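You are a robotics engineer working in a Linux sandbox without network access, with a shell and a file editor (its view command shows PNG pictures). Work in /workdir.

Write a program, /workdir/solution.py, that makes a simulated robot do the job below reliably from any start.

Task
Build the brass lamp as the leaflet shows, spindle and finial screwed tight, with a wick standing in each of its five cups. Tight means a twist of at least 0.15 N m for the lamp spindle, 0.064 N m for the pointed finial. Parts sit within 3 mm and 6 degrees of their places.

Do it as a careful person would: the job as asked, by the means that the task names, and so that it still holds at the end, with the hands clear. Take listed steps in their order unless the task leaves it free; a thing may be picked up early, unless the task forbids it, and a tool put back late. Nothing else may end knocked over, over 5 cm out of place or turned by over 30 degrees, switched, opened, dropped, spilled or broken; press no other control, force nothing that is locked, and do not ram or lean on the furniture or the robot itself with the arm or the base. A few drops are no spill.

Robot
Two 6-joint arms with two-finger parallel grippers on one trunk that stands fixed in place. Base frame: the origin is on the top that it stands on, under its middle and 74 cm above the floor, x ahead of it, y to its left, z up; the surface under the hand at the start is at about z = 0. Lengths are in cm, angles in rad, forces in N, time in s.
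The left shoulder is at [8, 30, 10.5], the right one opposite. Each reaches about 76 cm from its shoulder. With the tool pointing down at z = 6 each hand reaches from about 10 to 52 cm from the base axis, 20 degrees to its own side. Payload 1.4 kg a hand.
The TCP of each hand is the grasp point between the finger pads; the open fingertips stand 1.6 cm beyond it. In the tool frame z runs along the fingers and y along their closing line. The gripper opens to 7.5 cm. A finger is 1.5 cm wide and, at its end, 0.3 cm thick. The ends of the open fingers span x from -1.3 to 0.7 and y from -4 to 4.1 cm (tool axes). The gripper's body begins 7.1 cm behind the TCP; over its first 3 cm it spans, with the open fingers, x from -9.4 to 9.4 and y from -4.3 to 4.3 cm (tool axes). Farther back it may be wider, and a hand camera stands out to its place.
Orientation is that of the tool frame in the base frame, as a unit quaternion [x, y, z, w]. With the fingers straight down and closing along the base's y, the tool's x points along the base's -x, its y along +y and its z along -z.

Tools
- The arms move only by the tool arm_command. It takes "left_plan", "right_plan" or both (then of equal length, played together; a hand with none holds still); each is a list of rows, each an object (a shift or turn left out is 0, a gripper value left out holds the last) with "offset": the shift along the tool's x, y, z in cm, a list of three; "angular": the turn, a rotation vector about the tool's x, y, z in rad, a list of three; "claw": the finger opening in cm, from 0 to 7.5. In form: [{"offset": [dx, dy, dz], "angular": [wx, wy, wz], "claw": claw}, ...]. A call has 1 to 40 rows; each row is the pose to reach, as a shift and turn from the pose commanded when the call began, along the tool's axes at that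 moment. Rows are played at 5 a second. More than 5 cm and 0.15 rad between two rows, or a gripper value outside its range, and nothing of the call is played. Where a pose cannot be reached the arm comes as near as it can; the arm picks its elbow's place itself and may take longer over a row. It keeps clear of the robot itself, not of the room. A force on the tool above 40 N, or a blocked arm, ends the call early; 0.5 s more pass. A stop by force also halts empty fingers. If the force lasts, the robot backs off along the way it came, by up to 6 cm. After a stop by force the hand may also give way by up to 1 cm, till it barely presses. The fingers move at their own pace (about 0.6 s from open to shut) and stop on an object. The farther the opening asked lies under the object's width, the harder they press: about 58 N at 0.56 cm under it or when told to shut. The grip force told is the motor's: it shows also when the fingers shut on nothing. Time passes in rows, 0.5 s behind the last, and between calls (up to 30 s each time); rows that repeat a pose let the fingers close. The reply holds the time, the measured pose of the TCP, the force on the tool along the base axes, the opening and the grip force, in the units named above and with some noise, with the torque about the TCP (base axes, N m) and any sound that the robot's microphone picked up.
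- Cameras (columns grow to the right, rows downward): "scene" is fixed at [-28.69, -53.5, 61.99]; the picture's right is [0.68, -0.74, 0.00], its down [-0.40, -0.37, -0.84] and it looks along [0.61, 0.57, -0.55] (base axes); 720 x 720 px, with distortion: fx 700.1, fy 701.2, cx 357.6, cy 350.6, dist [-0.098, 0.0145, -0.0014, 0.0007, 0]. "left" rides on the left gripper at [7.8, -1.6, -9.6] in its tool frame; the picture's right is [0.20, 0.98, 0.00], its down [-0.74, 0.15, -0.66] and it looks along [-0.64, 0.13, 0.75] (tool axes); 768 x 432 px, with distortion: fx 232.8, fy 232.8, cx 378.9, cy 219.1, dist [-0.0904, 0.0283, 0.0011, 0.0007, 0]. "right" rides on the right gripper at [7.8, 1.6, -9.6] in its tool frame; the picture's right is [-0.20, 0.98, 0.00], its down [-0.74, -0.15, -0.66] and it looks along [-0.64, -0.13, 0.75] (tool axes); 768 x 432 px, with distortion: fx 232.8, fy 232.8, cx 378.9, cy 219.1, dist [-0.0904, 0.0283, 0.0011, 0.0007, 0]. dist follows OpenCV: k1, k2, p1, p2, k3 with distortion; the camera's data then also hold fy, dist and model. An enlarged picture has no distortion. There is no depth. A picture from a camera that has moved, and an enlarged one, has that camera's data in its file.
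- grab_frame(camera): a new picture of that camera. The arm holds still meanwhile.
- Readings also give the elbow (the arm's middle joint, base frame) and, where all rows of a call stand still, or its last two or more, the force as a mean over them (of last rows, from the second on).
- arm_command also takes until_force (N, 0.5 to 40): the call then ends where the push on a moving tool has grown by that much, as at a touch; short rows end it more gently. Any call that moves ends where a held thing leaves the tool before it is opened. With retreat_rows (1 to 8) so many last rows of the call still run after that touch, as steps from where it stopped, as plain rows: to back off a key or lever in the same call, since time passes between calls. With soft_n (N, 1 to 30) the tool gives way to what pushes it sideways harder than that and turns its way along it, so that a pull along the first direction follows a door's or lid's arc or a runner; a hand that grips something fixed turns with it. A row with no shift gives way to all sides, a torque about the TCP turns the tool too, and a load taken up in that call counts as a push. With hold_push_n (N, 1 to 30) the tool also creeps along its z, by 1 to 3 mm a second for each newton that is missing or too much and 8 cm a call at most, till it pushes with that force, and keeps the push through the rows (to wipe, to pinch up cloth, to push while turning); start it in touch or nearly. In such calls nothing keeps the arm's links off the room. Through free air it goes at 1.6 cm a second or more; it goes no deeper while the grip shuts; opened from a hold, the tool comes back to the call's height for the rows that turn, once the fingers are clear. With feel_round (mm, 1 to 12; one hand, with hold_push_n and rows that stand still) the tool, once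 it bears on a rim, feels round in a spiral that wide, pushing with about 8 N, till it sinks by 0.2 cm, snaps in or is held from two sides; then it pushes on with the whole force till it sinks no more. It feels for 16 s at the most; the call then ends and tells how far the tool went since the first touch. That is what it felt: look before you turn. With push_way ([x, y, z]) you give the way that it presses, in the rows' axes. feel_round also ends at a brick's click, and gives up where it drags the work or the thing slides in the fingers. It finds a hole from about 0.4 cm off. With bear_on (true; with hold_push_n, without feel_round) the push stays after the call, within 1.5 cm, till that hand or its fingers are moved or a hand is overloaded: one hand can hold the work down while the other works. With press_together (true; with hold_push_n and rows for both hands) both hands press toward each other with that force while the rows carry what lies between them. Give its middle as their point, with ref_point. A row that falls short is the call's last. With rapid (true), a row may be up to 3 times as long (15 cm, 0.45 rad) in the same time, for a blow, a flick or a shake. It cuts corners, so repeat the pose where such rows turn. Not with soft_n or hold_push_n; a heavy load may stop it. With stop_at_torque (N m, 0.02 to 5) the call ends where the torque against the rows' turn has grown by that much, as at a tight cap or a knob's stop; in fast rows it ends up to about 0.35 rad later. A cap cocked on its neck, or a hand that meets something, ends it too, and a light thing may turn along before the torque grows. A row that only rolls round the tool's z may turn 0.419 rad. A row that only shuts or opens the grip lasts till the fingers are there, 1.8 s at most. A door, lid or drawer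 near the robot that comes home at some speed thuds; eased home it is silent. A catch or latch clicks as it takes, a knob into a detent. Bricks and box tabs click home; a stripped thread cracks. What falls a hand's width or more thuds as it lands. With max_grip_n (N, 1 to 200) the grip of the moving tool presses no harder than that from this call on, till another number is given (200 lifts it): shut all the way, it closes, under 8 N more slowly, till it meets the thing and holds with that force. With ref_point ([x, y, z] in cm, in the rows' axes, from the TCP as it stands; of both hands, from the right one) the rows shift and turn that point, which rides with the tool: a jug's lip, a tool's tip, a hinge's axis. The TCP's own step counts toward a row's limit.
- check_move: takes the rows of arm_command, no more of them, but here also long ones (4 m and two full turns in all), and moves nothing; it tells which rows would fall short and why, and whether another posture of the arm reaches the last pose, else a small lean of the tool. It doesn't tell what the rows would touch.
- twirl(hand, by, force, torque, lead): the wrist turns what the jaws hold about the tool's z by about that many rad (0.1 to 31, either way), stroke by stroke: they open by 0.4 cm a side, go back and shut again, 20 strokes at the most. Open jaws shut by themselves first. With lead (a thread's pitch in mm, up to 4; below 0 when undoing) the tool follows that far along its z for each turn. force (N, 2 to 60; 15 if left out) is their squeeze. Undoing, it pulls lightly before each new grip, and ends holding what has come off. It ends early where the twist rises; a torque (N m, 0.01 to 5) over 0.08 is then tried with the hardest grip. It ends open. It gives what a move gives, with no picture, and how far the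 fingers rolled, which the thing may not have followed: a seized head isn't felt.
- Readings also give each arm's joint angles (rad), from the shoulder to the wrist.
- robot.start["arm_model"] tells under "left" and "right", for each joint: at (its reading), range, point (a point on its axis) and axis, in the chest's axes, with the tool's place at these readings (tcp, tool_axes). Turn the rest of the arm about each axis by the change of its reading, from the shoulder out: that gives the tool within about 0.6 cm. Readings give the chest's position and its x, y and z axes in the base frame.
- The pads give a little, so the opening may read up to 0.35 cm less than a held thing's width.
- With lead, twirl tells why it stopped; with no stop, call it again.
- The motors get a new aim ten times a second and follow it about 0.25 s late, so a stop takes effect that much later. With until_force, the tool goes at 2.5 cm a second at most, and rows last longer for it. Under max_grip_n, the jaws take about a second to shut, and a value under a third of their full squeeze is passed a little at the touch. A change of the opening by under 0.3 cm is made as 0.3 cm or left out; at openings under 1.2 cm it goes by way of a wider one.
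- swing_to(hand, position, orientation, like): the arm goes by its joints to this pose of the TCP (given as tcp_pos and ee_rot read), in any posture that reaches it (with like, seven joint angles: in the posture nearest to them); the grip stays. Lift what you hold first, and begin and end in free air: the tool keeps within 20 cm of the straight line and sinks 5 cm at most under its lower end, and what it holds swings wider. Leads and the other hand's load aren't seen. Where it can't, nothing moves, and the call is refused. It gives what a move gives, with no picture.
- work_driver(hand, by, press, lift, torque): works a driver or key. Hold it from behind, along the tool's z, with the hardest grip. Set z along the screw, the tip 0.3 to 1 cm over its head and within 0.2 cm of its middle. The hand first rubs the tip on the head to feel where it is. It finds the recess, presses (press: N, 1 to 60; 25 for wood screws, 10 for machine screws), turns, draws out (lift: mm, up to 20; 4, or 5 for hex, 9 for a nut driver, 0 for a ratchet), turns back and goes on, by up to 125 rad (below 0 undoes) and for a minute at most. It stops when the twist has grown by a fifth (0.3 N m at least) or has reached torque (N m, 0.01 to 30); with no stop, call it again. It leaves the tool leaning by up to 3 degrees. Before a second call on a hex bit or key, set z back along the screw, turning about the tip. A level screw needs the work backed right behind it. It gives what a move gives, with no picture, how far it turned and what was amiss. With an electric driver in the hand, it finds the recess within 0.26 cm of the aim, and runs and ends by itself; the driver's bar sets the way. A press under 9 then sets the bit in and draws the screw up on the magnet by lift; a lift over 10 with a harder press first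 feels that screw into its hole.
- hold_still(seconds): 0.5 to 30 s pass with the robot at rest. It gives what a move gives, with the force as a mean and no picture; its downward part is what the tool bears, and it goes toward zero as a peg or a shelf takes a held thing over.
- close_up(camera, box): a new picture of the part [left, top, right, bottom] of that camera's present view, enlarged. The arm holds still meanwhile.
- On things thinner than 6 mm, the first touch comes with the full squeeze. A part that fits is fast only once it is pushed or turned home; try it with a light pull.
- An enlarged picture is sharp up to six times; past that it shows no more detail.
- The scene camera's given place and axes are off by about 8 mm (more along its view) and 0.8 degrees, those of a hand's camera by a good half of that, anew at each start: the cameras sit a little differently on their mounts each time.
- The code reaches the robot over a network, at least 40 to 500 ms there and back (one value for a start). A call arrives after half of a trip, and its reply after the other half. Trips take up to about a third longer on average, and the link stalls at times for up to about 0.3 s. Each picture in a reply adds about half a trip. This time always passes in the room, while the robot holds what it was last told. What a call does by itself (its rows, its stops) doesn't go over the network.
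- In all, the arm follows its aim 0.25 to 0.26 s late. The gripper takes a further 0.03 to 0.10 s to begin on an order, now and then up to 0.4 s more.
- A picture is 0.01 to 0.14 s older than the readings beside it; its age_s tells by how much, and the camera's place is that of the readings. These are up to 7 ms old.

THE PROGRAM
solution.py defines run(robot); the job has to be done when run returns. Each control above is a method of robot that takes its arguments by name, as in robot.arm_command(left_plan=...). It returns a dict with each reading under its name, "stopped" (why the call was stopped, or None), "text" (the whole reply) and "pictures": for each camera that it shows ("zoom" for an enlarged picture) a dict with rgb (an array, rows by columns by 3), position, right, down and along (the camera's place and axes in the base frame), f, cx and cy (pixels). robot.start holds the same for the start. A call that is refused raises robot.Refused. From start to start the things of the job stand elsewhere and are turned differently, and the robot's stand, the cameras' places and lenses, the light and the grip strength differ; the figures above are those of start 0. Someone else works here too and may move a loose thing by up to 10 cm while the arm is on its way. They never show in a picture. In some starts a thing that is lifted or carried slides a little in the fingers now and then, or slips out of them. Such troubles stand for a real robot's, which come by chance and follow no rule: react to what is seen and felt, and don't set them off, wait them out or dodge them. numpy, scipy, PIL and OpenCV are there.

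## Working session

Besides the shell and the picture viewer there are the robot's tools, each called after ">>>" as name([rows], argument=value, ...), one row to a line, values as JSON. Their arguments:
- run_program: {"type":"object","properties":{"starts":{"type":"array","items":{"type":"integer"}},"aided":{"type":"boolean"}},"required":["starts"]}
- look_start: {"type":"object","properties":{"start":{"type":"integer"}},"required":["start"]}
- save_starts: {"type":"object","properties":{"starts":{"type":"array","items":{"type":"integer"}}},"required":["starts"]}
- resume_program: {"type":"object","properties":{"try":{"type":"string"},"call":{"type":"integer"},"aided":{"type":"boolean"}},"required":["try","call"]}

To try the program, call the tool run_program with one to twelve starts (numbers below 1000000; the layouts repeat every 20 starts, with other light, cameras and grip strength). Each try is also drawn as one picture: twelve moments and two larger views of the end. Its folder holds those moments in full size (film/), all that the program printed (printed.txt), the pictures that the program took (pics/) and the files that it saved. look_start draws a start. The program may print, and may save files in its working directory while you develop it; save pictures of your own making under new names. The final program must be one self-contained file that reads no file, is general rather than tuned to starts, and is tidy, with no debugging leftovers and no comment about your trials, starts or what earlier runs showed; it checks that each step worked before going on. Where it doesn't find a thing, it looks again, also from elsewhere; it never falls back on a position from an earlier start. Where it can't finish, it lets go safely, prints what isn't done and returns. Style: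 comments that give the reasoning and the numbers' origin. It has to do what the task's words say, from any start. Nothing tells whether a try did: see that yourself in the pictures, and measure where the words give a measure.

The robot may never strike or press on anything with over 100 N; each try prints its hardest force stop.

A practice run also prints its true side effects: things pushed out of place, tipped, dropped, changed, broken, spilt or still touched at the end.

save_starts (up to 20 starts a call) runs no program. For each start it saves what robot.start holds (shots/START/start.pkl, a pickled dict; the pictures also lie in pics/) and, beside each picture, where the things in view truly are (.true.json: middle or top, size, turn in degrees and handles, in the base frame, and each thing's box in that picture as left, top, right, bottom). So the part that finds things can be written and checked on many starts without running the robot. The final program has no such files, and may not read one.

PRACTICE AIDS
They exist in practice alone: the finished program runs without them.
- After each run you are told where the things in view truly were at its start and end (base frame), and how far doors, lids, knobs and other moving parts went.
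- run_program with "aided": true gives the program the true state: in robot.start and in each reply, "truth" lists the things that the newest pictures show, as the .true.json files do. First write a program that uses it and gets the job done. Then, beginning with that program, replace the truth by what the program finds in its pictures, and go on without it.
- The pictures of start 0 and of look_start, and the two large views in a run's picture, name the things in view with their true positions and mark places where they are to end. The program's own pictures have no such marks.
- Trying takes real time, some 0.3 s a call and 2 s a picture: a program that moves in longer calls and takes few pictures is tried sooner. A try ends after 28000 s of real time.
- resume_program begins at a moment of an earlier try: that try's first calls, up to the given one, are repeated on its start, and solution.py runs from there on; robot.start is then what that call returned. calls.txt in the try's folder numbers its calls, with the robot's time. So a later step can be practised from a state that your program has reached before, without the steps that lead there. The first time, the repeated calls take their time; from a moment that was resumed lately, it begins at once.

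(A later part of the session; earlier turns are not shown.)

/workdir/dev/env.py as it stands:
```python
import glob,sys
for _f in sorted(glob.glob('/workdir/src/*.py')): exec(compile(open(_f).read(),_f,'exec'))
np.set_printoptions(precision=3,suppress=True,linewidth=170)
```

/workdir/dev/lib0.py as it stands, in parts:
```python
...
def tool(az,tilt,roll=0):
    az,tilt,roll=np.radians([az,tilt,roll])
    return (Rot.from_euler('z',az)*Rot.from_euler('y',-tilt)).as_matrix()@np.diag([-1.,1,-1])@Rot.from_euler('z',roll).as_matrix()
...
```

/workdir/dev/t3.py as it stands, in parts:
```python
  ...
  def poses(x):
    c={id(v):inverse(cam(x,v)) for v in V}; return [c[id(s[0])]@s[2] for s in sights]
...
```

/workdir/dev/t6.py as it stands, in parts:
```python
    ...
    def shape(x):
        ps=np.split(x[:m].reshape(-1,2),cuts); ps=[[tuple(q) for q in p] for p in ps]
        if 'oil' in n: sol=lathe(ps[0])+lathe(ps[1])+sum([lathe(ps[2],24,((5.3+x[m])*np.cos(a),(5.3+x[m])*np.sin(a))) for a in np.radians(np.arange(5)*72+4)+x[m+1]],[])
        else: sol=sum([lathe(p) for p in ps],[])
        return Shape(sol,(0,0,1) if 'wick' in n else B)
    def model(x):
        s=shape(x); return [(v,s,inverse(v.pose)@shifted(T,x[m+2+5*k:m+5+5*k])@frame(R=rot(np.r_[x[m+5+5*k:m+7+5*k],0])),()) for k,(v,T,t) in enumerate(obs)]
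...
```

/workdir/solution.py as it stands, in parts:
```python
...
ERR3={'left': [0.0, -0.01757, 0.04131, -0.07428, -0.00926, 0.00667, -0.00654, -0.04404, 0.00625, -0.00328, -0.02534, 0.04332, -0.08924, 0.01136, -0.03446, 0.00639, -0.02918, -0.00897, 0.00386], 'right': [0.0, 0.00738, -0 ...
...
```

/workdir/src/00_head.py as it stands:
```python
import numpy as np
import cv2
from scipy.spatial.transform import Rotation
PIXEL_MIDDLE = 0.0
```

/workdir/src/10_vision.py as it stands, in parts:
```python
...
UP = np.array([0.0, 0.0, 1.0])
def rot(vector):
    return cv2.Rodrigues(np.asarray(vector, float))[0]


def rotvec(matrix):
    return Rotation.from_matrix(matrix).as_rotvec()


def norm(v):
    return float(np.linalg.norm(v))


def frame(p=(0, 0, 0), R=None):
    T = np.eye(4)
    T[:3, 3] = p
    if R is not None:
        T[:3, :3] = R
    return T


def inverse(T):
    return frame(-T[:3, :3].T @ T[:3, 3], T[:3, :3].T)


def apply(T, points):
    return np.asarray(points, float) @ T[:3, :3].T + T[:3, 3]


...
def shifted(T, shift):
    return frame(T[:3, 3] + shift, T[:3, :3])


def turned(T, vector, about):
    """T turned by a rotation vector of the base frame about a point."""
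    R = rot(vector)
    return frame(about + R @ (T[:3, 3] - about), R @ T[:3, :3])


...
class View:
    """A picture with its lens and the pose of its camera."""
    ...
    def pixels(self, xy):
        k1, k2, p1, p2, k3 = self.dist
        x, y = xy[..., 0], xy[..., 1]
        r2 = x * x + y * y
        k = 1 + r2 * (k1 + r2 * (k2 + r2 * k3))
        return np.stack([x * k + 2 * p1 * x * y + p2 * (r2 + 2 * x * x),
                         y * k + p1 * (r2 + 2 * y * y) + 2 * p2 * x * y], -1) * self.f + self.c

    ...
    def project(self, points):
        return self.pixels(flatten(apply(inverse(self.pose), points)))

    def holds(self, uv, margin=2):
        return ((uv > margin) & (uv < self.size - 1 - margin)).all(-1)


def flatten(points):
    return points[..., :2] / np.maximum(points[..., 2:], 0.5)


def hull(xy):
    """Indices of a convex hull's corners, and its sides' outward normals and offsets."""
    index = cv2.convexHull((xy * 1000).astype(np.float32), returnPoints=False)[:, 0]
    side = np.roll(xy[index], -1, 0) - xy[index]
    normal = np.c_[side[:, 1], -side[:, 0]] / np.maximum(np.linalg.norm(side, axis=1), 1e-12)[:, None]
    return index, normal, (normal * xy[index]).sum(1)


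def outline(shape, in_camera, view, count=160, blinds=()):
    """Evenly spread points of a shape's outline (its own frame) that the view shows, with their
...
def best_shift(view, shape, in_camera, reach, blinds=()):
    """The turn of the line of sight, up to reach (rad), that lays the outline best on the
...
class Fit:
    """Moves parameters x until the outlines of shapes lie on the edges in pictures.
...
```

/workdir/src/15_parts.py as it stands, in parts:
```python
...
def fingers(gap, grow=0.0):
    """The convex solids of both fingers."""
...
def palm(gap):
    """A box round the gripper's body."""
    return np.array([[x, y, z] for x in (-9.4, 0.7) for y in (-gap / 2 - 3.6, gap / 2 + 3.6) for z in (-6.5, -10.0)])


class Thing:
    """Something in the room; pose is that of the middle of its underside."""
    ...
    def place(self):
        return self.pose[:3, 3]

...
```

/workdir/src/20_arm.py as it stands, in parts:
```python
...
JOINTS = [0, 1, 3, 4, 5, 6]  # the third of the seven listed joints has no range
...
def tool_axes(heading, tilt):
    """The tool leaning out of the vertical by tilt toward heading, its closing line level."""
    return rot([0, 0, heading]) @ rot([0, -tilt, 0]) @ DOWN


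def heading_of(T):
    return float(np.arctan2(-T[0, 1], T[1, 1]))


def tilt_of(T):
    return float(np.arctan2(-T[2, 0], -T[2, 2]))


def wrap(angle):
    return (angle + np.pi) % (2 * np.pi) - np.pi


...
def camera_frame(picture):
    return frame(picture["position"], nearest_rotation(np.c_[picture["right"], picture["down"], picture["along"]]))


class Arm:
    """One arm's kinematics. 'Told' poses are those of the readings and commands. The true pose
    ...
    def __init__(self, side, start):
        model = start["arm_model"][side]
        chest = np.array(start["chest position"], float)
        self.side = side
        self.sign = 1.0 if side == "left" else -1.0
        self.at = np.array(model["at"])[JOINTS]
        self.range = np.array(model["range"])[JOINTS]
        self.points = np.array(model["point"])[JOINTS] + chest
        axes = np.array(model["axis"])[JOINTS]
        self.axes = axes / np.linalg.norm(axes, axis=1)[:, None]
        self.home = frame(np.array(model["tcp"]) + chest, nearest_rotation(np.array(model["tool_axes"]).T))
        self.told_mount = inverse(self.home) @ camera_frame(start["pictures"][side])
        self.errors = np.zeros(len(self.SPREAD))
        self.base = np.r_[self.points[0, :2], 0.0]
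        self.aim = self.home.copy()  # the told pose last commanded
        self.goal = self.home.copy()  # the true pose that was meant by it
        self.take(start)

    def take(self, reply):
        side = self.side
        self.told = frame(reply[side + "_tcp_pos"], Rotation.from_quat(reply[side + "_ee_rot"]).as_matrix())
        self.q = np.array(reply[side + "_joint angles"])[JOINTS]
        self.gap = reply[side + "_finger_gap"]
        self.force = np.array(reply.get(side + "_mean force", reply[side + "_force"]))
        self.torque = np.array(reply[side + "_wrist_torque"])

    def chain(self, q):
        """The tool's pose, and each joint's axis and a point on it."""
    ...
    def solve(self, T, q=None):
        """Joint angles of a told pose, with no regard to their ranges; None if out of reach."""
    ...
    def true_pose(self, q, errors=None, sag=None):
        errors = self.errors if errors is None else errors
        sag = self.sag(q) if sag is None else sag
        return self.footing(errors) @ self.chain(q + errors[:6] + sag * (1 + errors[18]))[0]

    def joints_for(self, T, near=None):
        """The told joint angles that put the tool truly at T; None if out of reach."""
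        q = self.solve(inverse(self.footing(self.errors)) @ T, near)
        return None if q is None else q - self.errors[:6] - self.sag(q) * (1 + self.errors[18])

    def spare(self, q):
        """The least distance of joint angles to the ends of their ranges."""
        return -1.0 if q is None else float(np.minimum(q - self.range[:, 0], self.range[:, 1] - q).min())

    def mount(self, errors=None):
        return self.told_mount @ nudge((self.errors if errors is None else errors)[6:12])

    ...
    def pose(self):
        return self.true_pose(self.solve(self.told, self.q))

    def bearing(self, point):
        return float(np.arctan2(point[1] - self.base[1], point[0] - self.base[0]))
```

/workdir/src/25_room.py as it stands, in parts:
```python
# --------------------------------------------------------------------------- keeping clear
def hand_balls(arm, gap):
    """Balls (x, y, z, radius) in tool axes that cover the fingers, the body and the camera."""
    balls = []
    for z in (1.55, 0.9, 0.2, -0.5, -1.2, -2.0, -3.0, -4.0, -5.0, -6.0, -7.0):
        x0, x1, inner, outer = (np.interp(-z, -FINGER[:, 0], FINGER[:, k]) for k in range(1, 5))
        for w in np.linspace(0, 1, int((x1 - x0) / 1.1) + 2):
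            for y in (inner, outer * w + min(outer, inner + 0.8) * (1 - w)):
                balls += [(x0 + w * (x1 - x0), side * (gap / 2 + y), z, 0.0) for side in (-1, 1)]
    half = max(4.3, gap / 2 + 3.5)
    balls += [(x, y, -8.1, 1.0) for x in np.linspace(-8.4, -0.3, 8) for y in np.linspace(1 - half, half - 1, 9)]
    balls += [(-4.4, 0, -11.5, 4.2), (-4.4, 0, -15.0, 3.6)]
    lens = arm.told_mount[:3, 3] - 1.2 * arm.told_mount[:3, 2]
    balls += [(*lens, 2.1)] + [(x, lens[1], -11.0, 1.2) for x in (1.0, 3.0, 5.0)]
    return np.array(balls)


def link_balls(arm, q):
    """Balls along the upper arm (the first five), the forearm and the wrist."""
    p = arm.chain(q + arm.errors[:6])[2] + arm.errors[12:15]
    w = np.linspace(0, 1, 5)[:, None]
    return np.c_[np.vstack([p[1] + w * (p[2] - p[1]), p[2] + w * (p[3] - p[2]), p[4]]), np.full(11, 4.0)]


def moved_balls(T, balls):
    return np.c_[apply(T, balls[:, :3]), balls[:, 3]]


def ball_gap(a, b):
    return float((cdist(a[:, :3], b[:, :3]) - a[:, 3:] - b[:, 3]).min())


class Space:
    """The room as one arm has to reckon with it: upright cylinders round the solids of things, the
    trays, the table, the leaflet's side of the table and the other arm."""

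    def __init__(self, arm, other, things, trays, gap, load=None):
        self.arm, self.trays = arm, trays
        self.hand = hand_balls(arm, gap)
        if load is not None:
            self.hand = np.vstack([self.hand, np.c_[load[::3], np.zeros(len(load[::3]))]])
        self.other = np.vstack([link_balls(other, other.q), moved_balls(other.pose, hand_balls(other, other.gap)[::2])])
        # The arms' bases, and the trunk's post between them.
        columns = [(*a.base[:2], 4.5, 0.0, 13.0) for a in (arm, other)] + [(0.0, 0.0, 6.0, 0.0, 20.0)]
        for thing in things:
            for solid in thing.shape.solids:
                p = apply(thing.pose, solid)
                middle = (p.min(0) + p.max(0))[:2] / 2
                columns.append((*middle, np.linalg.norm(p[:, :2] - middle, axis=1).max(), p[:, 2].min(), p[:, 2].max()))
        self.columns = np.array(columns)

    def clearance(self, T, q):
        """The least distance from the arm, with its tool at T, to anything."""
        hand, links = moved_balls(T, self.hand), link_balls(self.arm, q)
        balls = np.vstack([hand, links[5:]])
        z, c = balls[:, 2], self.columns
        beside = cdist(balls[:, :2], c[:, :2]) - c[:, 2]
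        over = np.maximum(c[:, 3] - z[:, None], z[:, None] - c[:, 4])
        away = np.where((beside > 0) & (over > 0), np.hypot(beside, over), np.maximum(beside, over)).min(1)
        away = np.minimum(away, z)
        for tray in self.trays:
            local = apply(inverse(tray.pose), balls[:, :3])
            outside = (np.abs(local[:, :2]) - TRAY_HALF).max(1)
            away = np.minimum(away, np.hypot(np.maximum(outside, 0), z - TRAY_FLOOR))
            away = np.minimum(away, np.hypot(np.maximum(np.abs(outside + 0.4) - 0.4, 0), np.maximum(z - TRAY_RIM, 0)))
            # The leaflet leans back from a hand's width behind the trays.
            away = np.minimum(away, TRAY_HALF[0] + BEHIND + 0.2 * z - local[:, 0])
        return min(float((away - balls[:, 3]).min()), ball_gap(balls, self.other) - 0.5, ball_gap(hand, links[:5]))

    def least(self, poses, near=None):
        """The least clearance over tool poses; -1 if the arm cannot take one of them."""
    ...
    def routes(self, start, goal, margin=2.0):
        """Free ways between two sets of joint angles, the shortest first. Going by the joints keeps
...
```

```bash
cd /workdir; python3 - <<'E'
s=open('src/25_room.py').read()
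s=s.replace('''def hand_balls(arm, gap):''','''SPARE = 0.05  # rad that a joint keeps from its end, so that corrections have room
LEVERS = np.array([45.0, 45.0, 40.0, 28.0, 20.0, 12.0])  # cm that the hand moves for a rad of each joint


def hand_balls(arm, gap):''')
s=s.replace('''    def __init__(self, arm, other, things, trays, gap, load=None):
        self.arm, self.trays = arm, trays
''','''    def __init__(self, arm, other, things, trays, wall, gap, load=None):
        self.arm, self.trays, self.wall = arm, trays, wall
''')
s=s.replace('''        away = np.minimum(away, z)
''','''        away = np.minimum(np.minimum(away, z), self.wall[3] - balls[:, :3] @ self.wall[:3])
''')
s=s.replace('''            # The leaflet leans back from a hand's width behind the trays.
            away = np.minimum(away, TRAY_HALF[0] + BEHIND + 0.2 * z - local[:, 0])
''','')
s=s.replace("the leaflet's side of the table and the other arm.","the plane of the leaflet (wall: its normal and offset) and the other arm.")
open('src/25_room.py','w').write(s)
s=open('src/00_head.py').read()
s=s.replace("from scipy.spatial.transform","from scipy.spatial.distance import cdist\nfrom scipy.spatial.transform")
open('src/00_head.py','w').write(s)
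s=open('src/20_arm.py').read()
s=s.replace('''        self.range = np.array(model["range"])[JOINTS]
''','''        self.range = np.array(model["range"])[JOINTS]
        self.range[4] += (0.15, -0.15)  # at the ends of this joint's range the wrist is singular
''')
open('src/20_arm.py','w').write(s)
E
cat > src/30_motion.py <<'E'
# --------------------------------------------------------------------------- moving and looking
class Trouble(Exception):
    """A step did not work."""


class Stopped(Trouble):
    """A move ended before its goal."""


def between(A, B, w):
    """The pose a share w of the way from A to B: a straight line, turning evenly about the vertical."""
    turn = wrap(heading_of(B) - heading_of(A))
    rest = rotvec(rot([0, 0, -turn]) @ B[:3, :3] @ A[:3, :3].T)
    return frame(A[:3, 3] + w * (B[:3, 3] - A[:3, 3]), rot([0, 0, w * turn]) @ rot(w * rest) @ A[:3, :3])


def paced(poses, speed, turn_speed):
    """For each row (5 a second) along the given poses, easing in and out: its leg and its share of that."""
    legs = [max(norm(B[:3, 3] - A[:3, 3]) / speed, norm(rotvec(B[:3, :3] @ A[:3, :3].T)) / turn_speed, 1e-6)
            for A, B in zip(poses, poses[1:])]
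    ends = np.r_[0, np.cumsum(legs)]
    count = int(np.ceil(ends[-1] * 5)) + (2 if ends[-1] > 0.4 else 0)
    pace = np.minimum(np.minimum(np.arange(1, count + 1), np.arange(count, 0, -1)) / 3, 1)
    for t in np.cumsum(pace) / pace.sum() * ends[-1]:
        k = min(np.searchsorted(ends, t) - 1, len(legs) - 1)
        yield k, (t - ends[k]) / legs[k]


def spaced(poses, speed, turn_speed=0.6):
    return [between(poses[k], poses[k + 1], w) for k, w in paced(poses, speed, turn_speed)]


class Body:
    """The robot's calls, in true poses."""

    def __init__(self, robot):
        self.robot = robot
        self.left, self.right = Arm("left", robot.start), Arm("right", robot.start)

    def call(self, name, **arguments):
        reply = getattr(self.robot, name)(**arguments)
        if "left_tcp_pos" in reply:
            self.left.take(reply)
            self.right.take(reply)
        return reply

    def other(self, arm):
        return self.right if arm is self.left else self.left

    @staticmethod
    def rows(start, told):
        steps = [inverse(start) @ T for T in told]
        return [{"offset": S[:3, 3].tolist(), "angular": rotvec(S[:3, :3]).tolist()} for S in steps]

    def in_reach(self, arm, postures):
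        """Asks the robot whether it can go through these joint angles; it knows its own bulk best."""
        picks = np.unique(np.linspace(0, len(postures) - 1, 40).round().astype(int))
        rows = self.rows(arm.aim, [arm.chain(postures[k])[0] for k in picks])
        return "fall short" not in self.call("check_move", **{arm.side + "_plan": rows})["text"]

    def postures(self, arm, poses, q=None):
        found, q = [], arm.q if q is None else q
        for T in poses:
            q = arm.joints_for(T, q)
            if arm.spare(q) < 0:
                raise Trouble("the %s arm cannot reach %s" % (arm.side, T[:3, 3].round(1)))
            found.append(q)
        return found

    def play(self, arm, postures, claw=None, keep_bias=False, **options):
        """Runs through told joint angles, a row each. With keep_bias the command keeps the lead over
        its goal that earlier corrections gave it."""
        start = arm.chain(arm.joints_for(arm.goal, arm.q))[0]
        bias, twist = arm.aim[:3, 3] - start[:3, 3], rotvec(arm.aim[:3, :3] @ start[:3, :3].T)
        shares = np.ones(len(postures)) if keep_bias else np.linspace(1, 0, len(postures) + 1)[1:]
        told = [arm.chain(q)[0] for q in postures]
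        told = [frame(T[:3, 3] + w * bias, rot(w * twist) @ T[:3, :3]) for T, w in zip(told, shares)]
        for first in range(0, len(told), 40):
            part = told[first:first + 40]
            rows = self.rows(arm.aim, part)
            if claw is not None:
                rows[0]["claw"] = float(claw)
            reply = self.call("arm_command", **{arm.side + "_plan": rows}, **options)
            if reply["stopped"] or "out of reach" in reply["text"]:
                arm.aim, arm.goal = arm.told.copy(), arm.pose
                raise Stopped(reply["stopped"] or "the %s arm fell short" % arm.side)
            arm.aim, arm.goal = part[-1], arm.true_pose(postures[first + len(part) - 1])

    def move(self, arm, *poses, speed=10.0, **options):
        """Straight lines of the tool."""
        self.play(arm, self.postures(arm, spaced([arm.goal] + list(poses), speed)), **options)

    def follow(self, arm, way, speed=20.0, **options):
        """Straight lines of the joints. False, with nothing moved, if the robot is in its own way."""
        fine = np.vstack([np.linspace(a, b, 12, endpoint=False) for a, b in zip(way, way[1:])] + [way[-1]])
        postures = [fine[k] + w * (fine[k + 1] - fine[k]) for k, w in paced([arm.chain(q)[0] for q in fine], speed, 0.6)]
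        if not self.in_reach(arm, postures):
            return False
        self.play(arm, postures, **options)
        return True

    def correct(self, arm, target, speed=4.0, **options):
        """Moves by what the readings say is missing, which takes out sag and friction."""
        arm.goal = arm.pose
        self.move(arm, target, speed=speed, keep_bias=True, **options)

    def settle(self, arm, target, within=0.08, tries=3):
        for _ in range(tries):
            if norm(arm.pose[:3, 3] - target[:3, 3]) < within:
                break
            self.correct(arm, target)
        arm.goal = target

    def jaws(self, arm, opening, force=None):
        options = {} if force is None else {"max_grip_n": force}
        return self.call("arm_command", **{arm.side + "_plan": [{"claw": float(opening)}] * 2}, **options)

    def look(self, arm, points=None, margin=0.5):
        """A picture of a hand's camera: the whole, or enlarged round points with a margin in cm."""
        if points is None:
            picture = self.call("grab_frame", camera=arm.side)["pictures"][arm.side]
        else:
            wide = View(self.robot.start["pictures"][arm.side], arm.pose @ arm.mount())
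            uv = np.clip(wide.project(points), 0, wide.size)
            pad = margin * wide.f[0] / norm(np.mean(points, 0) - wide.pose[:3, 3])
            # A sixth of the picture is the smallest box that still gains detail.
            half = wide.size / 2 * np.clip(((np.ptp(uv, axis=0) + 2 * pad) / wide.size).max(), 1 / 6, 0.95)
            middle = np.clip((uv.min(0) + uv.max(0)) / 2, half, wide.size - half)
            box = [int(v) for v in np.r_[middle - half, middle + half]]
            picture = self.call("close_up", camera=arm.side, box=box)["pictures"]["zoom"]
        q = arm.solve(camera_frame(picture) @ inverse(arm.told_mount), arm.q)
        view = View(picture, arm.true_pose(q) @ arm.mount())
        view.arm, view.q, view.gap, view.tool = arm, q, arm.gap, arm.true_pose(q)
        other = self.other(arm)
        view.blinds = [apply(inverse(view.pose) @ T, solid) for T, gap, grow in ((view.tool, arm.gap, 0.08), (other.pose, other.gap, 0.2))
                       for solid in fingers(gap, grow) + [palm(gap)]]
        return view
E
python3 - <<'E'
import pickle
log=pickle.load(open('/workdir/runs/007_start3/log.pkl','rb'))
for i,(n,k,r,p) in enumerate(log):
    if 'out of reach' in r['text'] or r['stopped']: print(i,n,r['stopped'],'|',r['text'][:420].replace('\n',' '))
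    if i>170: break
print([ (n,list(r)) for n,k,r,p in log if n=='close_up'][0])
E
```

```text
64 arm_command None | time: 91.8 left_tcp_pos: [24.93, 20.98, 18.52] left_ee_rot: [0.686, 0.68, -0.203, 0.161] left_force: [-0.1, 0.2, 0.5] left_wrist_torque: [0.03, -0.02, 0.01] left_finger_gap: 6.02 left_grasp_force: 0.1 left_joint angles: [0.223, -0.244, 0.0, 1.799, 1.525, 1.051, -1.34] left_elbow: [1.69, 30.98, 36.09] left hand out of reach, approached as far as the arm can: row 14 (row 14: joint 4 at its end (1 is at the shoulder); s
69 arm_command stopped in row 6 (left hand): the held thing left the tool; the commanded pose is now the measured one | time: 102.9 left_tcp_pos: [24.84, 20.58, 18.49] left_ee_rot: [0.696, 0.667, -0.209, 0.165] left_force: [0.6, -0.1, 1.0] left_wrist_torque: [-0.02, -0.03, -0.03] left_finger_gap: 0.0 left_grasp_force: 42.9 left_joint angles: [0.234, -0.243, 0.0, 1.803, 1.525, 1.033, -1.365] left_elbow: [1.79, 31.01, 36.1] left hand out of reach, approached as far as the arm can: row 6 (row 6: joint 4 at its end (1 is at the shoulder);
71 arm_command None | time: 104.1 left_tcp_pos: [24.84, 20.56, 18.47] left_ee_rot: [0.696, 0.666, -0.21, 0.165] left_force: [-0.4, -0.3, 0.7] left_wrist_torque: [-0.02, 0.01, 0.03] left_finger_gap: 0.0 left_grasp_force: 42.9 left_joint angles: [0.234, -0.241, 0.0, 1.803, 1.527, 1.033, -1.367] left_elbow: [1.79, 31.01, 36.1] left hand out of reach, approached as far as the arm can: row 1 (row 1: joint 4 at its end (1 is at the shoulder); s
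87 arm_command stopped in row 3 (left hand): the force on the tool passed its limit at 40 N (the readings are from after the stop); the commanded pose is now the measured one | time: 125.6 left_tcp_pos: [34.53, 1.67, 18.64] left_ee_rot: [0.366, 0.882, -0.124, 0.268] left_force: [-0.4, -0.7, -0.9] left_wrist_torque: [0.0, 0.04, -0.03] left_finger_gap: 0.0 left_grasp_force: 43.3 left_joint angles: [0.77, 0.129, 0.0, 1.51, 0.902, 1.539, -0.007] left_elbow: [9.9, 26.18, 36.71] right_tcp_pos: [26.05, -12.31, 27.94] right_ee_rot: [-0.531, 0.753, 0.262, 0.287] right_force: [0.0, -0.3, -0.1] right_
105 arm_command None | time: 155.8 left_tcp_pos: [26.35, 14.14, 28.62] left_ee_rot: [0.454, 0.858, -0.122, 0.206] left_force: [-0.7, 0.4, -3.8] left_wrist_torque: [0.02, 0.0, 0.03] left_finger_gap: 3.13 left_grasp_force: 27.1 left_joint angles: [0.592, -0.112, 0.0, 1.271, 1.536, 1.377, -0.337] left_elbow: [5.2, 30.49, 36.69] left hand out of reach, approached as far as the arm can: row 19 (row 19: joint 4 at its end (1 is at the shoulder);
128 arm_command None | time: 189.0 left_tcp_pos: [20.7, 31.34, 21.63] left_ee_rot: [-0.338, 0.904, 0.104, 0.24] left_force: [0.8, -0.9, 0.9] left_wrist_torque: [-0.03, -0.01, -0.07] left_finger_gap: 4.84 left_grasp_force: 0.0 left_joint angles: [0.175, -0.583, 0.0, 1.869, 1.522, 1.991, 0.817] left_elbow: [-6.3, 32.19, 32.49] left hand out of reach, approached as far as the arm can: row 10 (row 10: joint 4 at its end (1 is at the shoulder);
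130 arm_command stopped in row 6 (left hand): the force on the tool passed its limit at 53 N (the readings are from after the stop); the commanded pose is now the measured one | time: 197.4 left_tcp_pos: [24.61, 33.83, 3.6] left_ee_rot: [-0.6, 0.77, 0.142, 0.161] left_force: [0.7, -1.0, 4.5] left_wrist_torque: [0.06, 0.06, 0.03] left_finger_gap: 4.82 left_grasp_force: 0.1 left_joint angles: [-0.045, -0.326, 0.0, 2.443, 0.92, 1.991, 1.257] left_elbow: [-0.5, 29.69, 35.48] right_tcp_pos: [26.04, -12.31, 27.94] right_ee_rot: [-0.531, 0.753, 0.262, 0.287] right_force: [0.3, -0.3, -0.5] right_wri
138 arm_command None | time: 207.4 left_tcp_pos: [22.73, 35.08, 17.77] left_ee_rot: [-0.585, 0.769, 0.182, 0.179] left_force: [-0.2, 0.2, -1.5] left_wrist_torque: [0.0, -0.03, 0.01] left_finger_gap: 3.02 left_grasp_force: 26.3 left_joint angles: [-0.037, -0.394, 0.0, 1.929, 1.515, 2.08, 1.241] left_elbow: [-2.11, 29.69, 34.92] left hand out of reach, approached as far as the arm can: row 6 (row 6: joint 4 at its end (1 is at the shoulder);
142 arm_command None | time: 218.7 left_tcp_pos: [29.06, 72.18, 18.62] left_ee_rot: [-0.081, 0.966, 0.053, 0.24] left_force: [-0.7, -1.2, -2.3] left_wrist_torque: [0.05, 0.0, 0.03] left_finger_gap: 2.96 left_grasp_force: 26.4 left_joint angles: [-1.124, 0.784, 0.0, 0.483, 1.522, 1.213, -0.894] left_elbow: [14.92, 48.61, 29.18] left hand out of reach, approached as far as the arm can: row 38 (row 38: joint 4 at its end (1 is at the shoulder
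143 arm_command None | time: 219.8 left_tcp_pos: [28.96, 72.18, 18.47] left_ee_rot: [-0.072, 0.967, 0.05, 0.241] left_force: [0.0, -1.7, -1.8] left_wrist_torque: [0.03, 0.04, 0.04] left_finger_gap: 2.96 left_grasp_force: 26.7 left_joint angles: [-1.129, 0.785, 0.0, 0.485, 1.527, 1.204, -0.916] left_elbow: [14.9, 48.7, 29.2] left hand out of reach, approached as far as the arm can: row 1 (row 1: joint 4 at its end (1 is at the shoulder); sh
144 arm_command None | time: 220.9 left_tcp_pos: [28.86, 72.42, 18.49] left_ee_rot: [-0.071, 0.966, 0.051, 0.241] left_force: [-1.0, -1.7, -2.2] left_wrist_torque: [0.05, 0.03, 0.03] left_finger_gap: 2.96 left_grasp_force: 25.9 left_joint angles: [-1.133, 0.803, 0.0, 0.454, 1.539, 1.203, -0.92] left_elbow: [14.89, 49.0, 28.9] left hand out of reach, approached as far as the arm can: row 2 (row 2: joint 4 at its end (1 is at the shoulder); 
145 arm_command None | time: 222.1 left_tcp_pos: [28.25, 72.68, 18.36] left_ee_rot: [-0.068, 0.967, 0.051, 0.242] left_force: [-1.0, -1.3, -0.8] left_wrist_torque: [-0.02, -0.01, 0.05] left_finger_gap: 2.96 left_grasp_force: 26.8 left_joint angles: [-1.148, 0.798, 0.0, 0.468, 1.538, 1.197, -0.942] left_elbow: [14.59, 49.01, 28.89] left hand out of reach, approached as far as the arm can: row 2 (row 2: joint 4 at its end (1 is at the should
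146 arm_command None | time: 223.4 left_tcp_pos: [26.67, 73.22, 17.98] left_ee_rot: [-0.056, 0.967, 0.05, 0.242] left_force: [2.1, 2.9, 1.3] left_wrist_torque: [0.04, 0.03, 0.03] left_finger_gap: 2.96 left_grasp_force: 26.3 left_joint angles: [-1.185, 0.778, 0.0, 0.52, 1.527, 1.178, -1.007] left_elbow: [13.72, 48.99, 29.31] left hand out of reach, approached as far as the arm can: row 3 (row 3: joint 4 at its end (1 is at the shoulder); sh
147 arm_command None | time: 225.0 left_tcp_pos: [25.19, 73.25, 18.02] left_ee_rot: [-0.049, 0.967, 0.049, 0.243] left_force: [1.5, 4.2, 0.5] left_wrist_torque: [0.03, 0.06, 0.05] left_finger_gap: 2.96 left_grasp_force: 26.7 left_joint angles: [-1.218, 0.742, 0.0, 0.583, 1.517, 1.162, -1.056] left_elbow: [12.8, 48.6, 30.0] left hand out of reach, approached as far as the arm can: row 4 (row 4: joint 4 at its end (1 is at the shoulder); sho
148 arm_command None | time: 227.3 left_tcp_pos: [19.79, 72.15, 18.23] left_ee_rot: [-0.014, 0.969, 0.041, 0.243] left_force: [1.1, 2.9, 0.0] left_wrist_torque: [0.04, 0.05, 0.02] left_finger_gap: 2.96 left_grasp_force: 26.9 left_joint angles: [-1.333, 0.611, 0.0, 0.791, 1.522, 1.119, -1.255] left_elbow: [9.99, 46.71, 32.1] left hand out of reach, approached as far as the arm can: row 8 (row 8: joint 4 at its end (1 is at the shoulder); sh
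149 arm_command None | time: 229.4 left_tcp_pos: [15.81, 69.52, 18.33] left_ee_rot: [0.015, 0.969, 0.034, 0.244] left_force: [0.5, 3.1, 0.5] left_wrist_torque: [0.0, 0.06, 0.02] left_finger_gap: 2.96 left_grasp_force: 26.5 left_joint angles: [-1.421, 0.469, 0.0, 1.007, 1.52, 1.094, -1.415] left_elbow: [8.1, 43.82, 34.1] left hand out of reach, approached as far as the arm can: row 7 (row 7: joint 4 at its end (1 is at the shoulder); short 
150 arm_command None | time: 231.3 left_tcp_pos: [13.6, 67.21, 18.25] left_ee_rot: [0.031, 0.969, 0.027, 0.243] left_force: [0.2, 2.1, 0.4] left_wrist_torque: [-0.01, 0.01, -0.05] left_finger_gap: 2.96 left_grasp_force: 27.0 left_joint angles: [-1.471, 0.37, 0.0, 1.15, 1.525, 1.086, -1.511] left_elbow: [7.11, 41.51, 35.09] left hand out of reach, approached as far as the arm can: row 6 (row 6: joint 4 at its end (1 is at the shoulder); sho
151 arm_command None | time: 233.8 left_tcp_pos: [10.84, 61.9, 18.06] left_ee_rot: [0.065, 0.968, 0.024, 0.242] left_force: [-0.6, 1.9, -0.2] left_wrist_torque: [0.01, 0.01, 0.03] left_finger_gap: 2.96 left_grasp_force: 26.5 left_joint angles: [-1.543, 0.162, 0.0, 1.424, 1.524, 1.082, -1.67] left_elbow: [6.22, 36.19, 36.58] left hand out of reach, approached as far as the arm can: row 9 (row 9: joint 4 at its end (1 is at the shoulder); sh
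152 arm_command None | time: 235.5 left_tcp_pos: [10.29, 58.63, 17.67] left_ee_rot: [0.081, 0.967, 0.018, 0.242] left_force: [-0.8, 1.6, -0.2] left_wrist_torque: [0.02, 0.01, 0.03] left_finger_gap: 2.96 left_grasp_force: 26.3 left_joint angles: [-1.56, 0.047, 0.0, 1.569, 1.525, 1.08, -1.728] left_elbow: [5.99, 33.2, 36.89] left hand out of reach, approached as far as the arm can: row 5 (row 5: joint 4 at its end (1 is at the shoulder); sho
153 arm_command None | time: 237.2 left_tcp_pos: [10.38, 56.28, 17.38] left_ee_rot: [0.095, 0.965, 0.015, 0.242] left_force: [0.2, 2.3, -0.5] left_wrist_torque: [-0.03, -0.05, 0.01] left_finger_gap: 2.96 left_grasp_force: 26.5 left_joint angles: [-1.559, -0.038, 0.0, 1.665, 1.525, 1.08, -1.756] left_elbow: [6.01, 31.01, 36.91] left hand out of reach, approached as far as the arm can: row 5 (row 5: joint 4 at its end (1 is at the shoulder);
154 arm_command stopped in row 12 (left hand): the held thing left the tool; the commanded pose is now the measured one | time: 240.2 left_tcp_pos: [12.9, 48.36, 16.72] left_ee_rot: [0.146, 0.959, 0.007, 0.243] left_force: [-0.2, 0.3, 1.0] left_wrist_torque: [0.04, 0.01, 0.03] left_finger_gap: 1.39 left_grasp_force: 0.0 left_joint angles: [-1.415, -0.328, 0.0, 1.927, 1.524, 1.08, -1.712] left_elbow: [4.99, 23.6, 35.5] right_tcp_pos: [26.04, -12.31, 27.94] right_ee_rot: [-0.532, 0.752, 0.262, 0.287] right_force: [-0.3, -0.3, -0.6] right_
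('close_up', ['stopped', 'text', '3.28 times; it has an f, cx and cy of its own', 'truth'])
```

```bash
cd /workdir; python3 - <<'E'
s=open('src/30_motion.py').read()
s=s.replace('''        view = View(picture, arm.true_pose(q) @ arm.mount())
''','''        arm.q, arm.told = q, arm.chain(q)[0]
        view = View(picture, arm.true_pose(q) @ arm.mount())
''')
open('src/30_motion.py','w').write(s)
E
cat > src/40_bench.py <<'E'
# --------------------------------------------------------------------------- what stands where, and ways round it
def box_points(place, radius, low, high):
    return np.array([[x, y, z] for x in (-radius, radius) for y in (-radius, radius) for z in (low, high)]) + place


def flat(heading):
    return np.array([np.cos(heading), np.sin(heading), 0.0])


class Bench(Body):
    """Keeps what is known of the room, and takes the arms through it."""

    def __init__(self, robot):
        super().__init__(robot)
        self.trays, self.loose, self.built = [], [], []  # built: what is on the lamp, posed in the foot's frame
        self.foot, self.wall = None, None
        for arm in (self.left, self.right):
            arm.held = None  # a Thing posed in the tool's frame

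    def lamp(self):
        return [Thing(FOOT, self.foot), Thing(ROD, self.foot)] + [Thing(t.shape, self.foot @ t.pose) for t in self.built]

    def seat(self):
        """The height at which the next part comes to rest on the lamp."""
        return FOOT.height + sum(t.shape.rise for t in self.built if t.shape is not WICK)

    def space(self, arm, gap=None, without=None, loaded=True):
        things = [t for t in self.loose + self.lamp() if t is not without]
        load = arm.held.points if loaded and arm.held else None
        return Space(arm, self.other(arm), things, self.trays, self.wall, arm.gap if gap is None else gap, load)

    def travel(self, arm, goal):
        """Takes a hand to a pose by a free way."""
        end = self.postures(arm, [goal], arm.joints_for(goal))[0]
        for count, way in enumerate(self.space(arm).routes(arm.joints_for(arm.goal, arm.q), end)):
            if self.follow(arm, way):
                return
            if count > 8:
                break
        raise Trouble("the %s arm finds no way to %s" % (arm.side, goal[:3, 3].round(1)))

    def viewpoints(self, arm, points, distances, heights, wish, keep_from=None, tilts=(0.35, 1.2)):
        """Free poses, best first by wish(camera's place), from which the camera sees the points past
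        its own fingers. keep_from: balls that the arm is to leave room for."""
        chance = np.random.default_rng(1)
        middle, mount, space = points.mean(0), arm.mount(), self.space(arm)
        lens = View(self.robot.start["pictures"][arm.side], None)
        blinds = [hull(flatten(apply(inverse(mount), solid)))[1:] for solid in fingers(arm.gap, 0.3) + [palm(arm.gap)]]
        found = []
        for _ in range(1500):
            way = arm.bearing(middle) + chance.uniform(-1.4, 1.4)
            eye = middle * [1, 1, 0] - chance.uniform(*distances) * flat(way) + chance.uniform(*heights) * UP
            axes = tool_axes(way + chance.uniform(-0.9, 0.9), chance.uniform(*tilts))
            T = frame(eye - axes @ mount[:3, 3], axes)
            seen = apply(inverse(T @ mount), points)
            xy = flatten(seen)
            if seen[:, 2].min() > 5 and np.abs(xy).max() < 1.4 and lens.holds(lens.pixels(xy), 12).all() \
                    and all((xy @ a.T - b).max(1).min() > 0 for a, b in blinds):
                found.append((wish(eye), T))
        for _, T in sorted(found, key=lambda pair: -pair[0]):
            q = arm.joints_for(T)
            if arm.spare(q) < 2 * SPARE or space.clearance(T, q) < 2.5:
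                continue
            if keep_from is None or ball_gap(np.vstack([moved_balls(T, space.hand), link_balls(arm, q)]), keep_from) > 4.0:
                yield T

    def go_to_first(self, arm, poses):
        for T, _ in zip(poses, range(8)):
            try:
                return self.travel(arm, T)
            except Stopped:
                raise
            except Trouble:
                continue
        raise Trouble("the %s arm finds no place to look from" % arm.side)
E
cat > src/60_work.py <<'E'
# --------------------------------------------------------------------------- picking and stacking
def grip_pose(kind, place, heading, tilt):
    """The tool's pose that has an upright part's axis in the middle of the pads."""
    axes = tool_axes(heading, tilt)
    return frame(place + kind.tip * UP - 0.25 * flat(heading) - axes @ FINGERTIP, axes)


def carrying(hold, place, heading):
    """The tool's pose that has a part, posed at hold in the tool's frame, upright at a place."""
    axis = hold[:3, 2]
    axes = tool_axes(heading, np.arctan2(-axis[0], -axis[2]))
    axes = rot(np.cross(axes @ axis, UP)) @ axes
    return frame(place - axes @ hold[:3, 3], axes)


def opening_for(kind):
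    return kind.width + 1.6


class Work(Bench):
    def lamp_heading(self, arm, kind, hold, place):
        """The heading nearest the arm's own direction at which it can bring a held part down over a place."""
        space = self.space(arm, kind.width, loaded=False)
        space.other = space.other[:1]  # the other arm makes room when the time comes
        for turn in (0, 0.2, -0.2, 0.4, -0.4, 0.6, -0.6, 0.8, -0.8):
            heading = arm.bearing(place) + turn
            if space.least([carrying(hold, place + z * UP, heading) for z in (3.0, 0.0)]) > 0.3:
                return heading
        return None

    def grasps(self, arm, thing, goal, best_tilt):
        """Ways to take an upright thing that also let it be brought to goal, the best first."""
        kind, found = thing.shape, []
        space = self.space(arm, opening_for(kind), without=thing)
        for tilt in np.radians([46, 42, 38, 34, 30, 26, 22, 16]):
            if self.lamp_heading(arm, kind, inverse(grip_pose(kind, np.zeros(3), 0.0, tilt)), goal) is None:
                continue
            for turn in np.radians(np.arange(-132, 133, 12)):
                G = grip_pose(kind, thing.place, arm.bearing(thing.place) + turn, tilt)
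                # The fingertips have to go near the floor, so the test is made with them a little higher.
                room = space.least([shifted(G, z * UP) for z in (0.6, 4.5)])
                if room > 0.55:
                    found.append((3 * min(room, 0.85) - 0.3 * abs(turn) - 1.5 * abs(tilt - best_tilt), G))
        return [G for _, G in sorted(found, key=lambda pair: -pair[0])]

    def look_at(self, arm, thing, T=None, margin=0.5):
        return self.look(arm, apply(thing.pose if T is None else T, thing.shape.points[::4]), margin)

    def check_place(self, arm, thing, reach=0.5):
        """Measures an upright thing afresh from where the hand is; False if it is not there."""
        view = self.look_at(arm, thing, margin=reach + 0.3)
        before = inverse(view.pose) @ thing.pose
        seen, _ = best_shift(view, thing.shape, before, reach / norm(before[:3, 3]))
        start = (view.pose @ seen)[:3, 3] - thing.place
        fit = Fit([(view, thing.shape)], lambda x: [inverse(view.pose) @ shifted(thing.pose, x[:3]) @ frame(R=rot(x[3] * UP))],
                  np.zeros(4), [0.3, 0.3, 0.1, 0.1], (10, 7, 5, 4), x=np.r_[start, 0])
        self.note("place", thing.shape.name, fit.x, fit.support)
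        if fit.support[0] < 0.45:
            return False
        thing.pose = shifted(thing.pose, fit.x[:3]) @ frame(R=rot(fit.x[3] * UP))
        return True

    def check_hold(self, arm):
        """Measures how the part lies between the fingers. The pads leave it free only to slide along
        them and to swing about the closing line."""
        held = arm.held
        view = self.look_at(arm, held, arm.pose @ held.pose)
        pinch = apply(held.pose, [0, 0, held.shape.tip + 0.4])

        def hold(x):
            return shifted(turned(held.pose, x[3:6], pinch), x[:3]) @ frame(R=rot(x[6] * UP))
        fit = Fit([(view, held.shape)], lambda x: [inverse(arm.mount()) @ hold(x)], np.zeros(7),
                  [0.2, 0.1, 0.2, 0.01, 0.05, 0.01, 0.1], (20, 14, 10, 7, 5, 4))
        self.note("hold", held.shape.name, fit.x, fit.support)
        if fit.support[0] < 0.45:
            raise Trouble("the %s does not lie in the fingers as it should" % held.shape.name)
        held.pose = hold(fit.x)

    def pick(self, arm, thing, goal, best_tilt=0.6):
        kind = thing.shape
        self.jaws(arm, opening_for(kind), 200)
        for G, _ in zip(self.grasps(arm, thing, goal, best_tilt), range(12)):
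            way = self.postures(arm, [shifted(G, z * UP) for z in (4.5, 0.0)], arm.joints_for(G))
            if self.in_reach(arm, way):
                break
        else:
            raise Trouble("the %s arm has no way to take the %s" % (arm.side, kind.name))
        heading, tilt = heading_of(G), tilt_of(G)
        self.note("grasp", kind.name, np.degrees([heading, tilt]))
        self.travel(arm, shifted(G, 4.5 * UP))
        for height in (1.0, 0.0):
            if not self.check_place(arm, thing):
                raise Trouble("the %s is not where it was" % kind.name)
            G = grip_pose(kind, thing.place, heading, tilt)
            self.correct(arm, shifted(G, height * UP))
        self.settle(arm, G)
        hold = inverse(arm.pose) @ thing.pose
        hold[:3, 3] -= [0, apply(hold, [0, 0, kind.tip])[1], 0]  # the fingers centre it
        self.jaws(arm, 0.0, kind.squeeze)
        self.note("shut", arm.gap)
        self.loose.remove(thing)
        arm.held = Thing(kind, hold)
        self.move(arm, shifted(G, 4.5 * UP), speed=6.0)
        self.check_hold(arm)

    def watch(self, worker, poses, points):
        """Puts the other hand where its camera sees the points across the worker's line of sight."""
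        arm, heading = self.other(worker), heading_of(poses[0])
        hand = hand_balls(worker, 5.0)[::2]
        room = np.vstack([np.vstack([moved_balls(T, hand), link_balls(worker, worker.joints_for(T))]) for T in poses])
        middle = points.mean(0)

        def wish(eye):
            way = (middle - eye) * [1, 1, 0]
            return abs(np.cross(flat(heading), way)[2]) / norm(way) - norm(way) / 50
        self.go_to_first(arm, self.viewpoints(arm, points, (20, 38), (middle[2] + 0.5, middle[2] + 6), wish, room))

    def aim_error(self, arm, target, shapes):
        """From both cameras: how far the middle of the held part's underside is from target, a point of the
        lamp. shapes: the things of the lamp that show where that is."""
        held = arm.held
        points = np.vstack([apply(arm.pose, held.points[::4]), box_points(target, 0.8, -2.5, 0)])
        views = [self.look(a, points, 0.4) for a in (arm, self.other(arm))]
        tool, pinch = views[0].tool, apply(held.pose, [0, 0, held.shape.tip + 0.4])

        def hold(x):
            return shifted(turned(held.pose, x[3:6], pinch), x[:3])

        def poses(x):
            # The two arms' own measures of the room differ by a millimetre or two.
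            cameras = inverse(views[0].pose), inverse(shifted(views[1].pose, x[9:12]))
            return [C @ T for C in cameras for T in [tool @ hold(x)] + [shifted(t.pose, x[6:9]) for t in shapes]]

        def blinds(x, k):
            first = k - k % (len(shapes) + 1)
            now = poses(x)
            return [apply(now[j], s) for j in range(first, first + len(shapes) + 1) if j != k for s in sights[j][1].solids]
        sights = [(view, shape) for view in views for shape in [held.shape] + [t.shape for t in shapes]]
        fit = Fit(sights, poses, np.zeros(12), [0.1, 0.03, 0.1, 0.01, 0.03, 0.01] + [0.15] * 3 + [0.2] * 3, (20, 14, 10, 7, 5, 4), blinds=blinds)
        self.note("aim", fit.x, fit.support, fit.points)
        self.last_fit = sights, poses(fit.x)
        held.pose = hold(fit.x)
        return fit.x[6:9]

    def note(self, *words):
        print(*words)
E
cat > dev/aid.py <<'E'
KINDS={k.name:k for k in STACK+[SPINDLE,FINIAL,WICK]}
def truth_survey(b,truth=None):
    b.left.errors=np.array(ERR3['left']); b.right.errors=np.array(ERR3['right'])
    b.foot=frame([33.3,1.9,0])
    b.trays=[Thing(TRAY,frame([30.1,27.7,0],rot([0,0,np.radians(2)]))),Thing(TRAY,frame([31.6,-24.8,0],rot([0,0,np.radians(4)])))]
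    b.wall=np.array([.94,0,-.33,.94*45])
    P={'drip dish':(33.8,34.3),'bell piece':(24.4,19.5),'vase piece':(36.4,19.5),'fluted ball':(23,35.5),'wide ring':(23.9,27.5),'lotus piece':(31.7,24.6),'five-cup oil dish':(35.5,-30.3),'lamp spindle':(37.4,-15.8),'pointed finial':(30.9,-16.3)}
    b.loose=[Thing(KINDS[n],frame([*p,.4],rot([0,0,np.radians(4.6)]))) for n,p in P.items()]+[Thing(WICK,frame([23.6+.4*k,-15.4-4.975*k,.4])) for k in range(5)]
def tr(name):
    for l in LOG[::-1]:
        if l[2].get('truth'): return [(t['centre'],t['yaw'],t['tilt']) for t in l[2]['truth'] if t['name']==name]
def drawfit(b,tag):
    ims={}
    for (v,s),C in zip(*b.last_fit):
        im=ims.setdefault(id(v),v.rgb[:,:,::-1].astype(np.uint8).copy())
        p,n=outline(s,C,v,200)
        if len(p):
            for u in v.pixels(flatten(apply(C,p))): cv2.circle(im,tuple((u*16).astype(int).tolist()),12,(0,255,0),-1,cv2.LINE_AA,4)
    cv2.imwrite('fit_%04d_%s.png'%(len(LOG),tag),np.hstack([i[::-1,::-1] for i in ims.values()]))
E
cat > dev/e5.py <<'E'
def run(robot):
    b=Work(robot); truth_survey(b); L,R=b.left,b.right
    for a in (L,R): a.goal=a.true_pose(a.solve(a.aim,a.q))
    watcher=None
    for kind in STACK:
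        arm=R if kind is OIL_DISH else L
        thing=[t for t in b.loose if t.shape is kind][0]; top=b.foot[:3,3]+ROD_TOP*UP
        if watcher is not b.other(arm):
            hold=inverse(grip_pose(kind,np.zeros(3),0,.65)); h=arm.bearing(top)
            if watcher: b.travel(arm,frame([30,-28,16],tool_axes(0,.5)))
            b.jaws(b.other(arm),7.5,200)
            b.watch(arm,[carrying(hold,top+z*UP,h+d) for z,d in((2,0),(-8,0),(0,.7),(0,-.7))],box_points(top,3,-3,4)); watcher=b.other(arm)
            print('watch',(watcher.pose@watcher.mount())[:3,3],np.degrees([heading_of(watcher.pose),tilt_of(watcher.pose)]))
        b.pick(arm,thing,top,.8 if kind in(DRIP_DISH,BELL) else .6)
        h=b.lamp_heading(arm,kind,arm.held.pose,top)
        b.travel(arm,carrying(arm.held.pose,top+3*UP,h))
        b.correct(arm,carrying(arm.held.pose,top+1.0*UP,h))
        d=b.aim_error(arm,top,[Thing(ROD,b.foot)]); drawfit(b,'aim'); top=top+d
        print(' true',tr(kind.name),'believed',apply(arm.pose@arm.held.pose,[0,0,kind.height/2]),tr('lamp foot'))
        at=lambda z: carrying(arm.held.pose,np.r_[top[:2],z],h)
        b.correct(arm,at(top[2]+.4)); b.settle(arm,at(top[2]+.3))
        for z in (-.3,-1.0):
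            b.correct(arm,at(top[2]+z),speed=1.5); print('  z',z,arm.pose[:3,3]-arm.goal[:3,3],arm.force)
            if arm.pose[2,3]-arm.goal[2,3]>.3: print('blocked'); return
        sp=b.space(arm,loaded=False); low=b.seat()+.1
        while sp.least([at(low)])<.3: low+=.2
        n=int((top[2]-1-low)/2.5)+1
        for z in np.linspace(top[2]-1,low,n+1)[1:]: b.correct(arm,at(z),speed=4)
        print('  low',low-b.seat(),arm.pose[:3,3]-arm.goal[:3,3],arm.force)
        b.jaws(arm,min(7.5,kind.width+1.6)); print('  heard' ,'heard' in LOG[-1][2]['text'])
        yaw=(arm.pose@arm.held.pose); yaw=np.arctan2(yaw[1,0],yaw[0,0])
        b.built.append(Thing(kind,frame([0,0,b.seat()],rot(yaw*UP)))); arm.held=None
        b.move(arm,shifted(arm.goal,-4.5*flat(h)+1.5*UP))
        b.look(watcher,box_points(b.foot[:3,3],4,b.seat()-5,b.seat()+1)); print(' end',len(LOG),tr(kind.name),tr('lamp foot'))
    b.pick(R,[t for t in b.loose if t.shape is SPINDLE][0],top,.65)
    h=b.lamp_heading(R,SPINDLE,R.held.pose,top); b.travel(R,carrying(R.held.pose,top+2*UP,h))
    d=b.aim_error(R,top,[Thing(ROD,b.foot)]); drawfit(b,'aim')
    print('STATE',len(LOG),{a.side:(a.aim.round(5).tolist(),a.goal.round(5).tolist()) for a in (L,R)},R.held.pose.round(4).tolist(),(top+d).tolist())
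E
cat > dev/fake.py <<'E'
"""Kinematic stand-in for the robot: checks planning code without the simulator."""
import pickle,numpy as np
class Fake:
    class Refused(Exception): pass
    def __init__(s,n,G):
        s.start=pickle.load(open(f'/workdir/shots/{n}/start.pkl','rb')); s.G=G
        s.arms={h:G['Arm'](h,s.start) for h in('left','right')}; s.T={h:a.home.copy() for h,a in s.arms.items()}; s.gap={h:7.5 for h in s.arms}; s.t=0; s.n=0
    def read(s):
        r={'stopped':None,'text':'','time':s.t}; s.n+=1
        for h,a in s.arms.items():
            a.q=a.solve(s.T[h],a.q); r.update({h+'_tcp_pos':s.T[h][:3,3],h+'_ee_rot':s.G['Rotation'].from_matrix(s.T[h][:3,:3]).as_quat(),h+'_joint angles':np.insert(a.q,2,0),h+'_finger_gap':s.gap[h],h+'_force':[0,0,0],h+'_wrist_torque':[0,0,0],h+'_grasp_force':0})
        return r
    def arm_command(s,**k):
        G=s.G
        for h in s.arms:
            rows=k.get(h+'_plan')
            if rows:
                assert len(rows)<=40; last=np.eye(4); s.t+=len(rows)*.2+.7
                for r in rows:
                    S=G['frame'](r.get('offset',[0,0,0]),G['rot'](r.get('angular',[0.,0,0])))
                    assert G['norm'](S[:3,3]-last[:3,3])<5 and G['norm'](G['rotvec'](S[:3,:3]@last[:3,:3].T))<.15,(G['norm'](S[:3,3]-last[:3,3]),G['norm'](G['rotvec'](S[:3,:3]@last[:3,:3].T))); last=S
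                    if 'claw' in r: s.gap[h]=r['claw'] if r['claw']>0 else s.gap[h]-1.6
                s.T[h]=s.T[h]@last
        return s.read()
    def check_move(s,**k): return {'stopped':None,'text':'every row is in reach'}
E
cat > dev/t7.py <<'E'
exec(open('/workdir/dev/env.py').read())
import time
for f in('err3','aid','fake','e5'): exec(open(f'/workdir/dev/{f}.py').read())
LOG=[(0,0,{'text':''})]
Work.check_place=lambda *a,**k:True; Work.check_hold=lambda *a:None; Work.aim_error=lambda *a:np.zeros(3); Work.look=lambda *a:None; drawfit=lambda *a:None
r=Fake(3,globals()); t=time.time(); run(r); print(time.time()-t,r.t,r.n)
E
python3 dev/t7.py 2>&1 | grep -v '^  z\|heard\|true\|shut\| end' | cut -c1-200
```

```text
watch [ 15.493 -15.125  23.685] [45.454 65.118]
grasp drip dish [ 8.816 46.   ]
  low 14.69999999999997 [-0.003  0.004 -0.01 ] [0 0 0]
grasp bell piece [-17.701  46.   ]
  low 12.099999999999973 [-0.003  0.004 -0.011] [0 0 0]
grasp vase piece [-19.044  34.   ]
  low 1.0999999999999996 [-0.005  0.006 -0.01 ] [0 0 0]
grasp fluted ball [41.968 34.   ]
  low 0.09999999999999964 [-0.005  0.006 -0.01 ] [0 0 0]
grasp wide ring [16.076 34.   ]
  low 0.09999999999999964 [-0.004  0.006 -0.011] [0 0 0]
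grasp lotus piece [-11.849  34.   ]
  low 0.09999999999999964 [-0.004  0.006 -0.011] [0 0 0]
watch [16.944 17.017 19.433] [-12.211  64.416]
grasp five-cup oil dish [-0.563 34.   ]
  low 2.499999999999993 [-0.005  0.003 -0.006] [0 0 0]
grasp lamp spindle [12.356 38.   ]
STATE 1 {'left': ([[-0.47661, 0.18135, 0.86021, 29.93813], [0.06383, 0.98305, -0.17188, 17.48786], [-0.8768, -0.02702, -0.4801, 21.54444], [0.0, 0.0, 0.0, 1.0]], [[-0.42211, 0.21151, 0.88152, 28.76576
7.334116697311401 200.0999999999998 125
```

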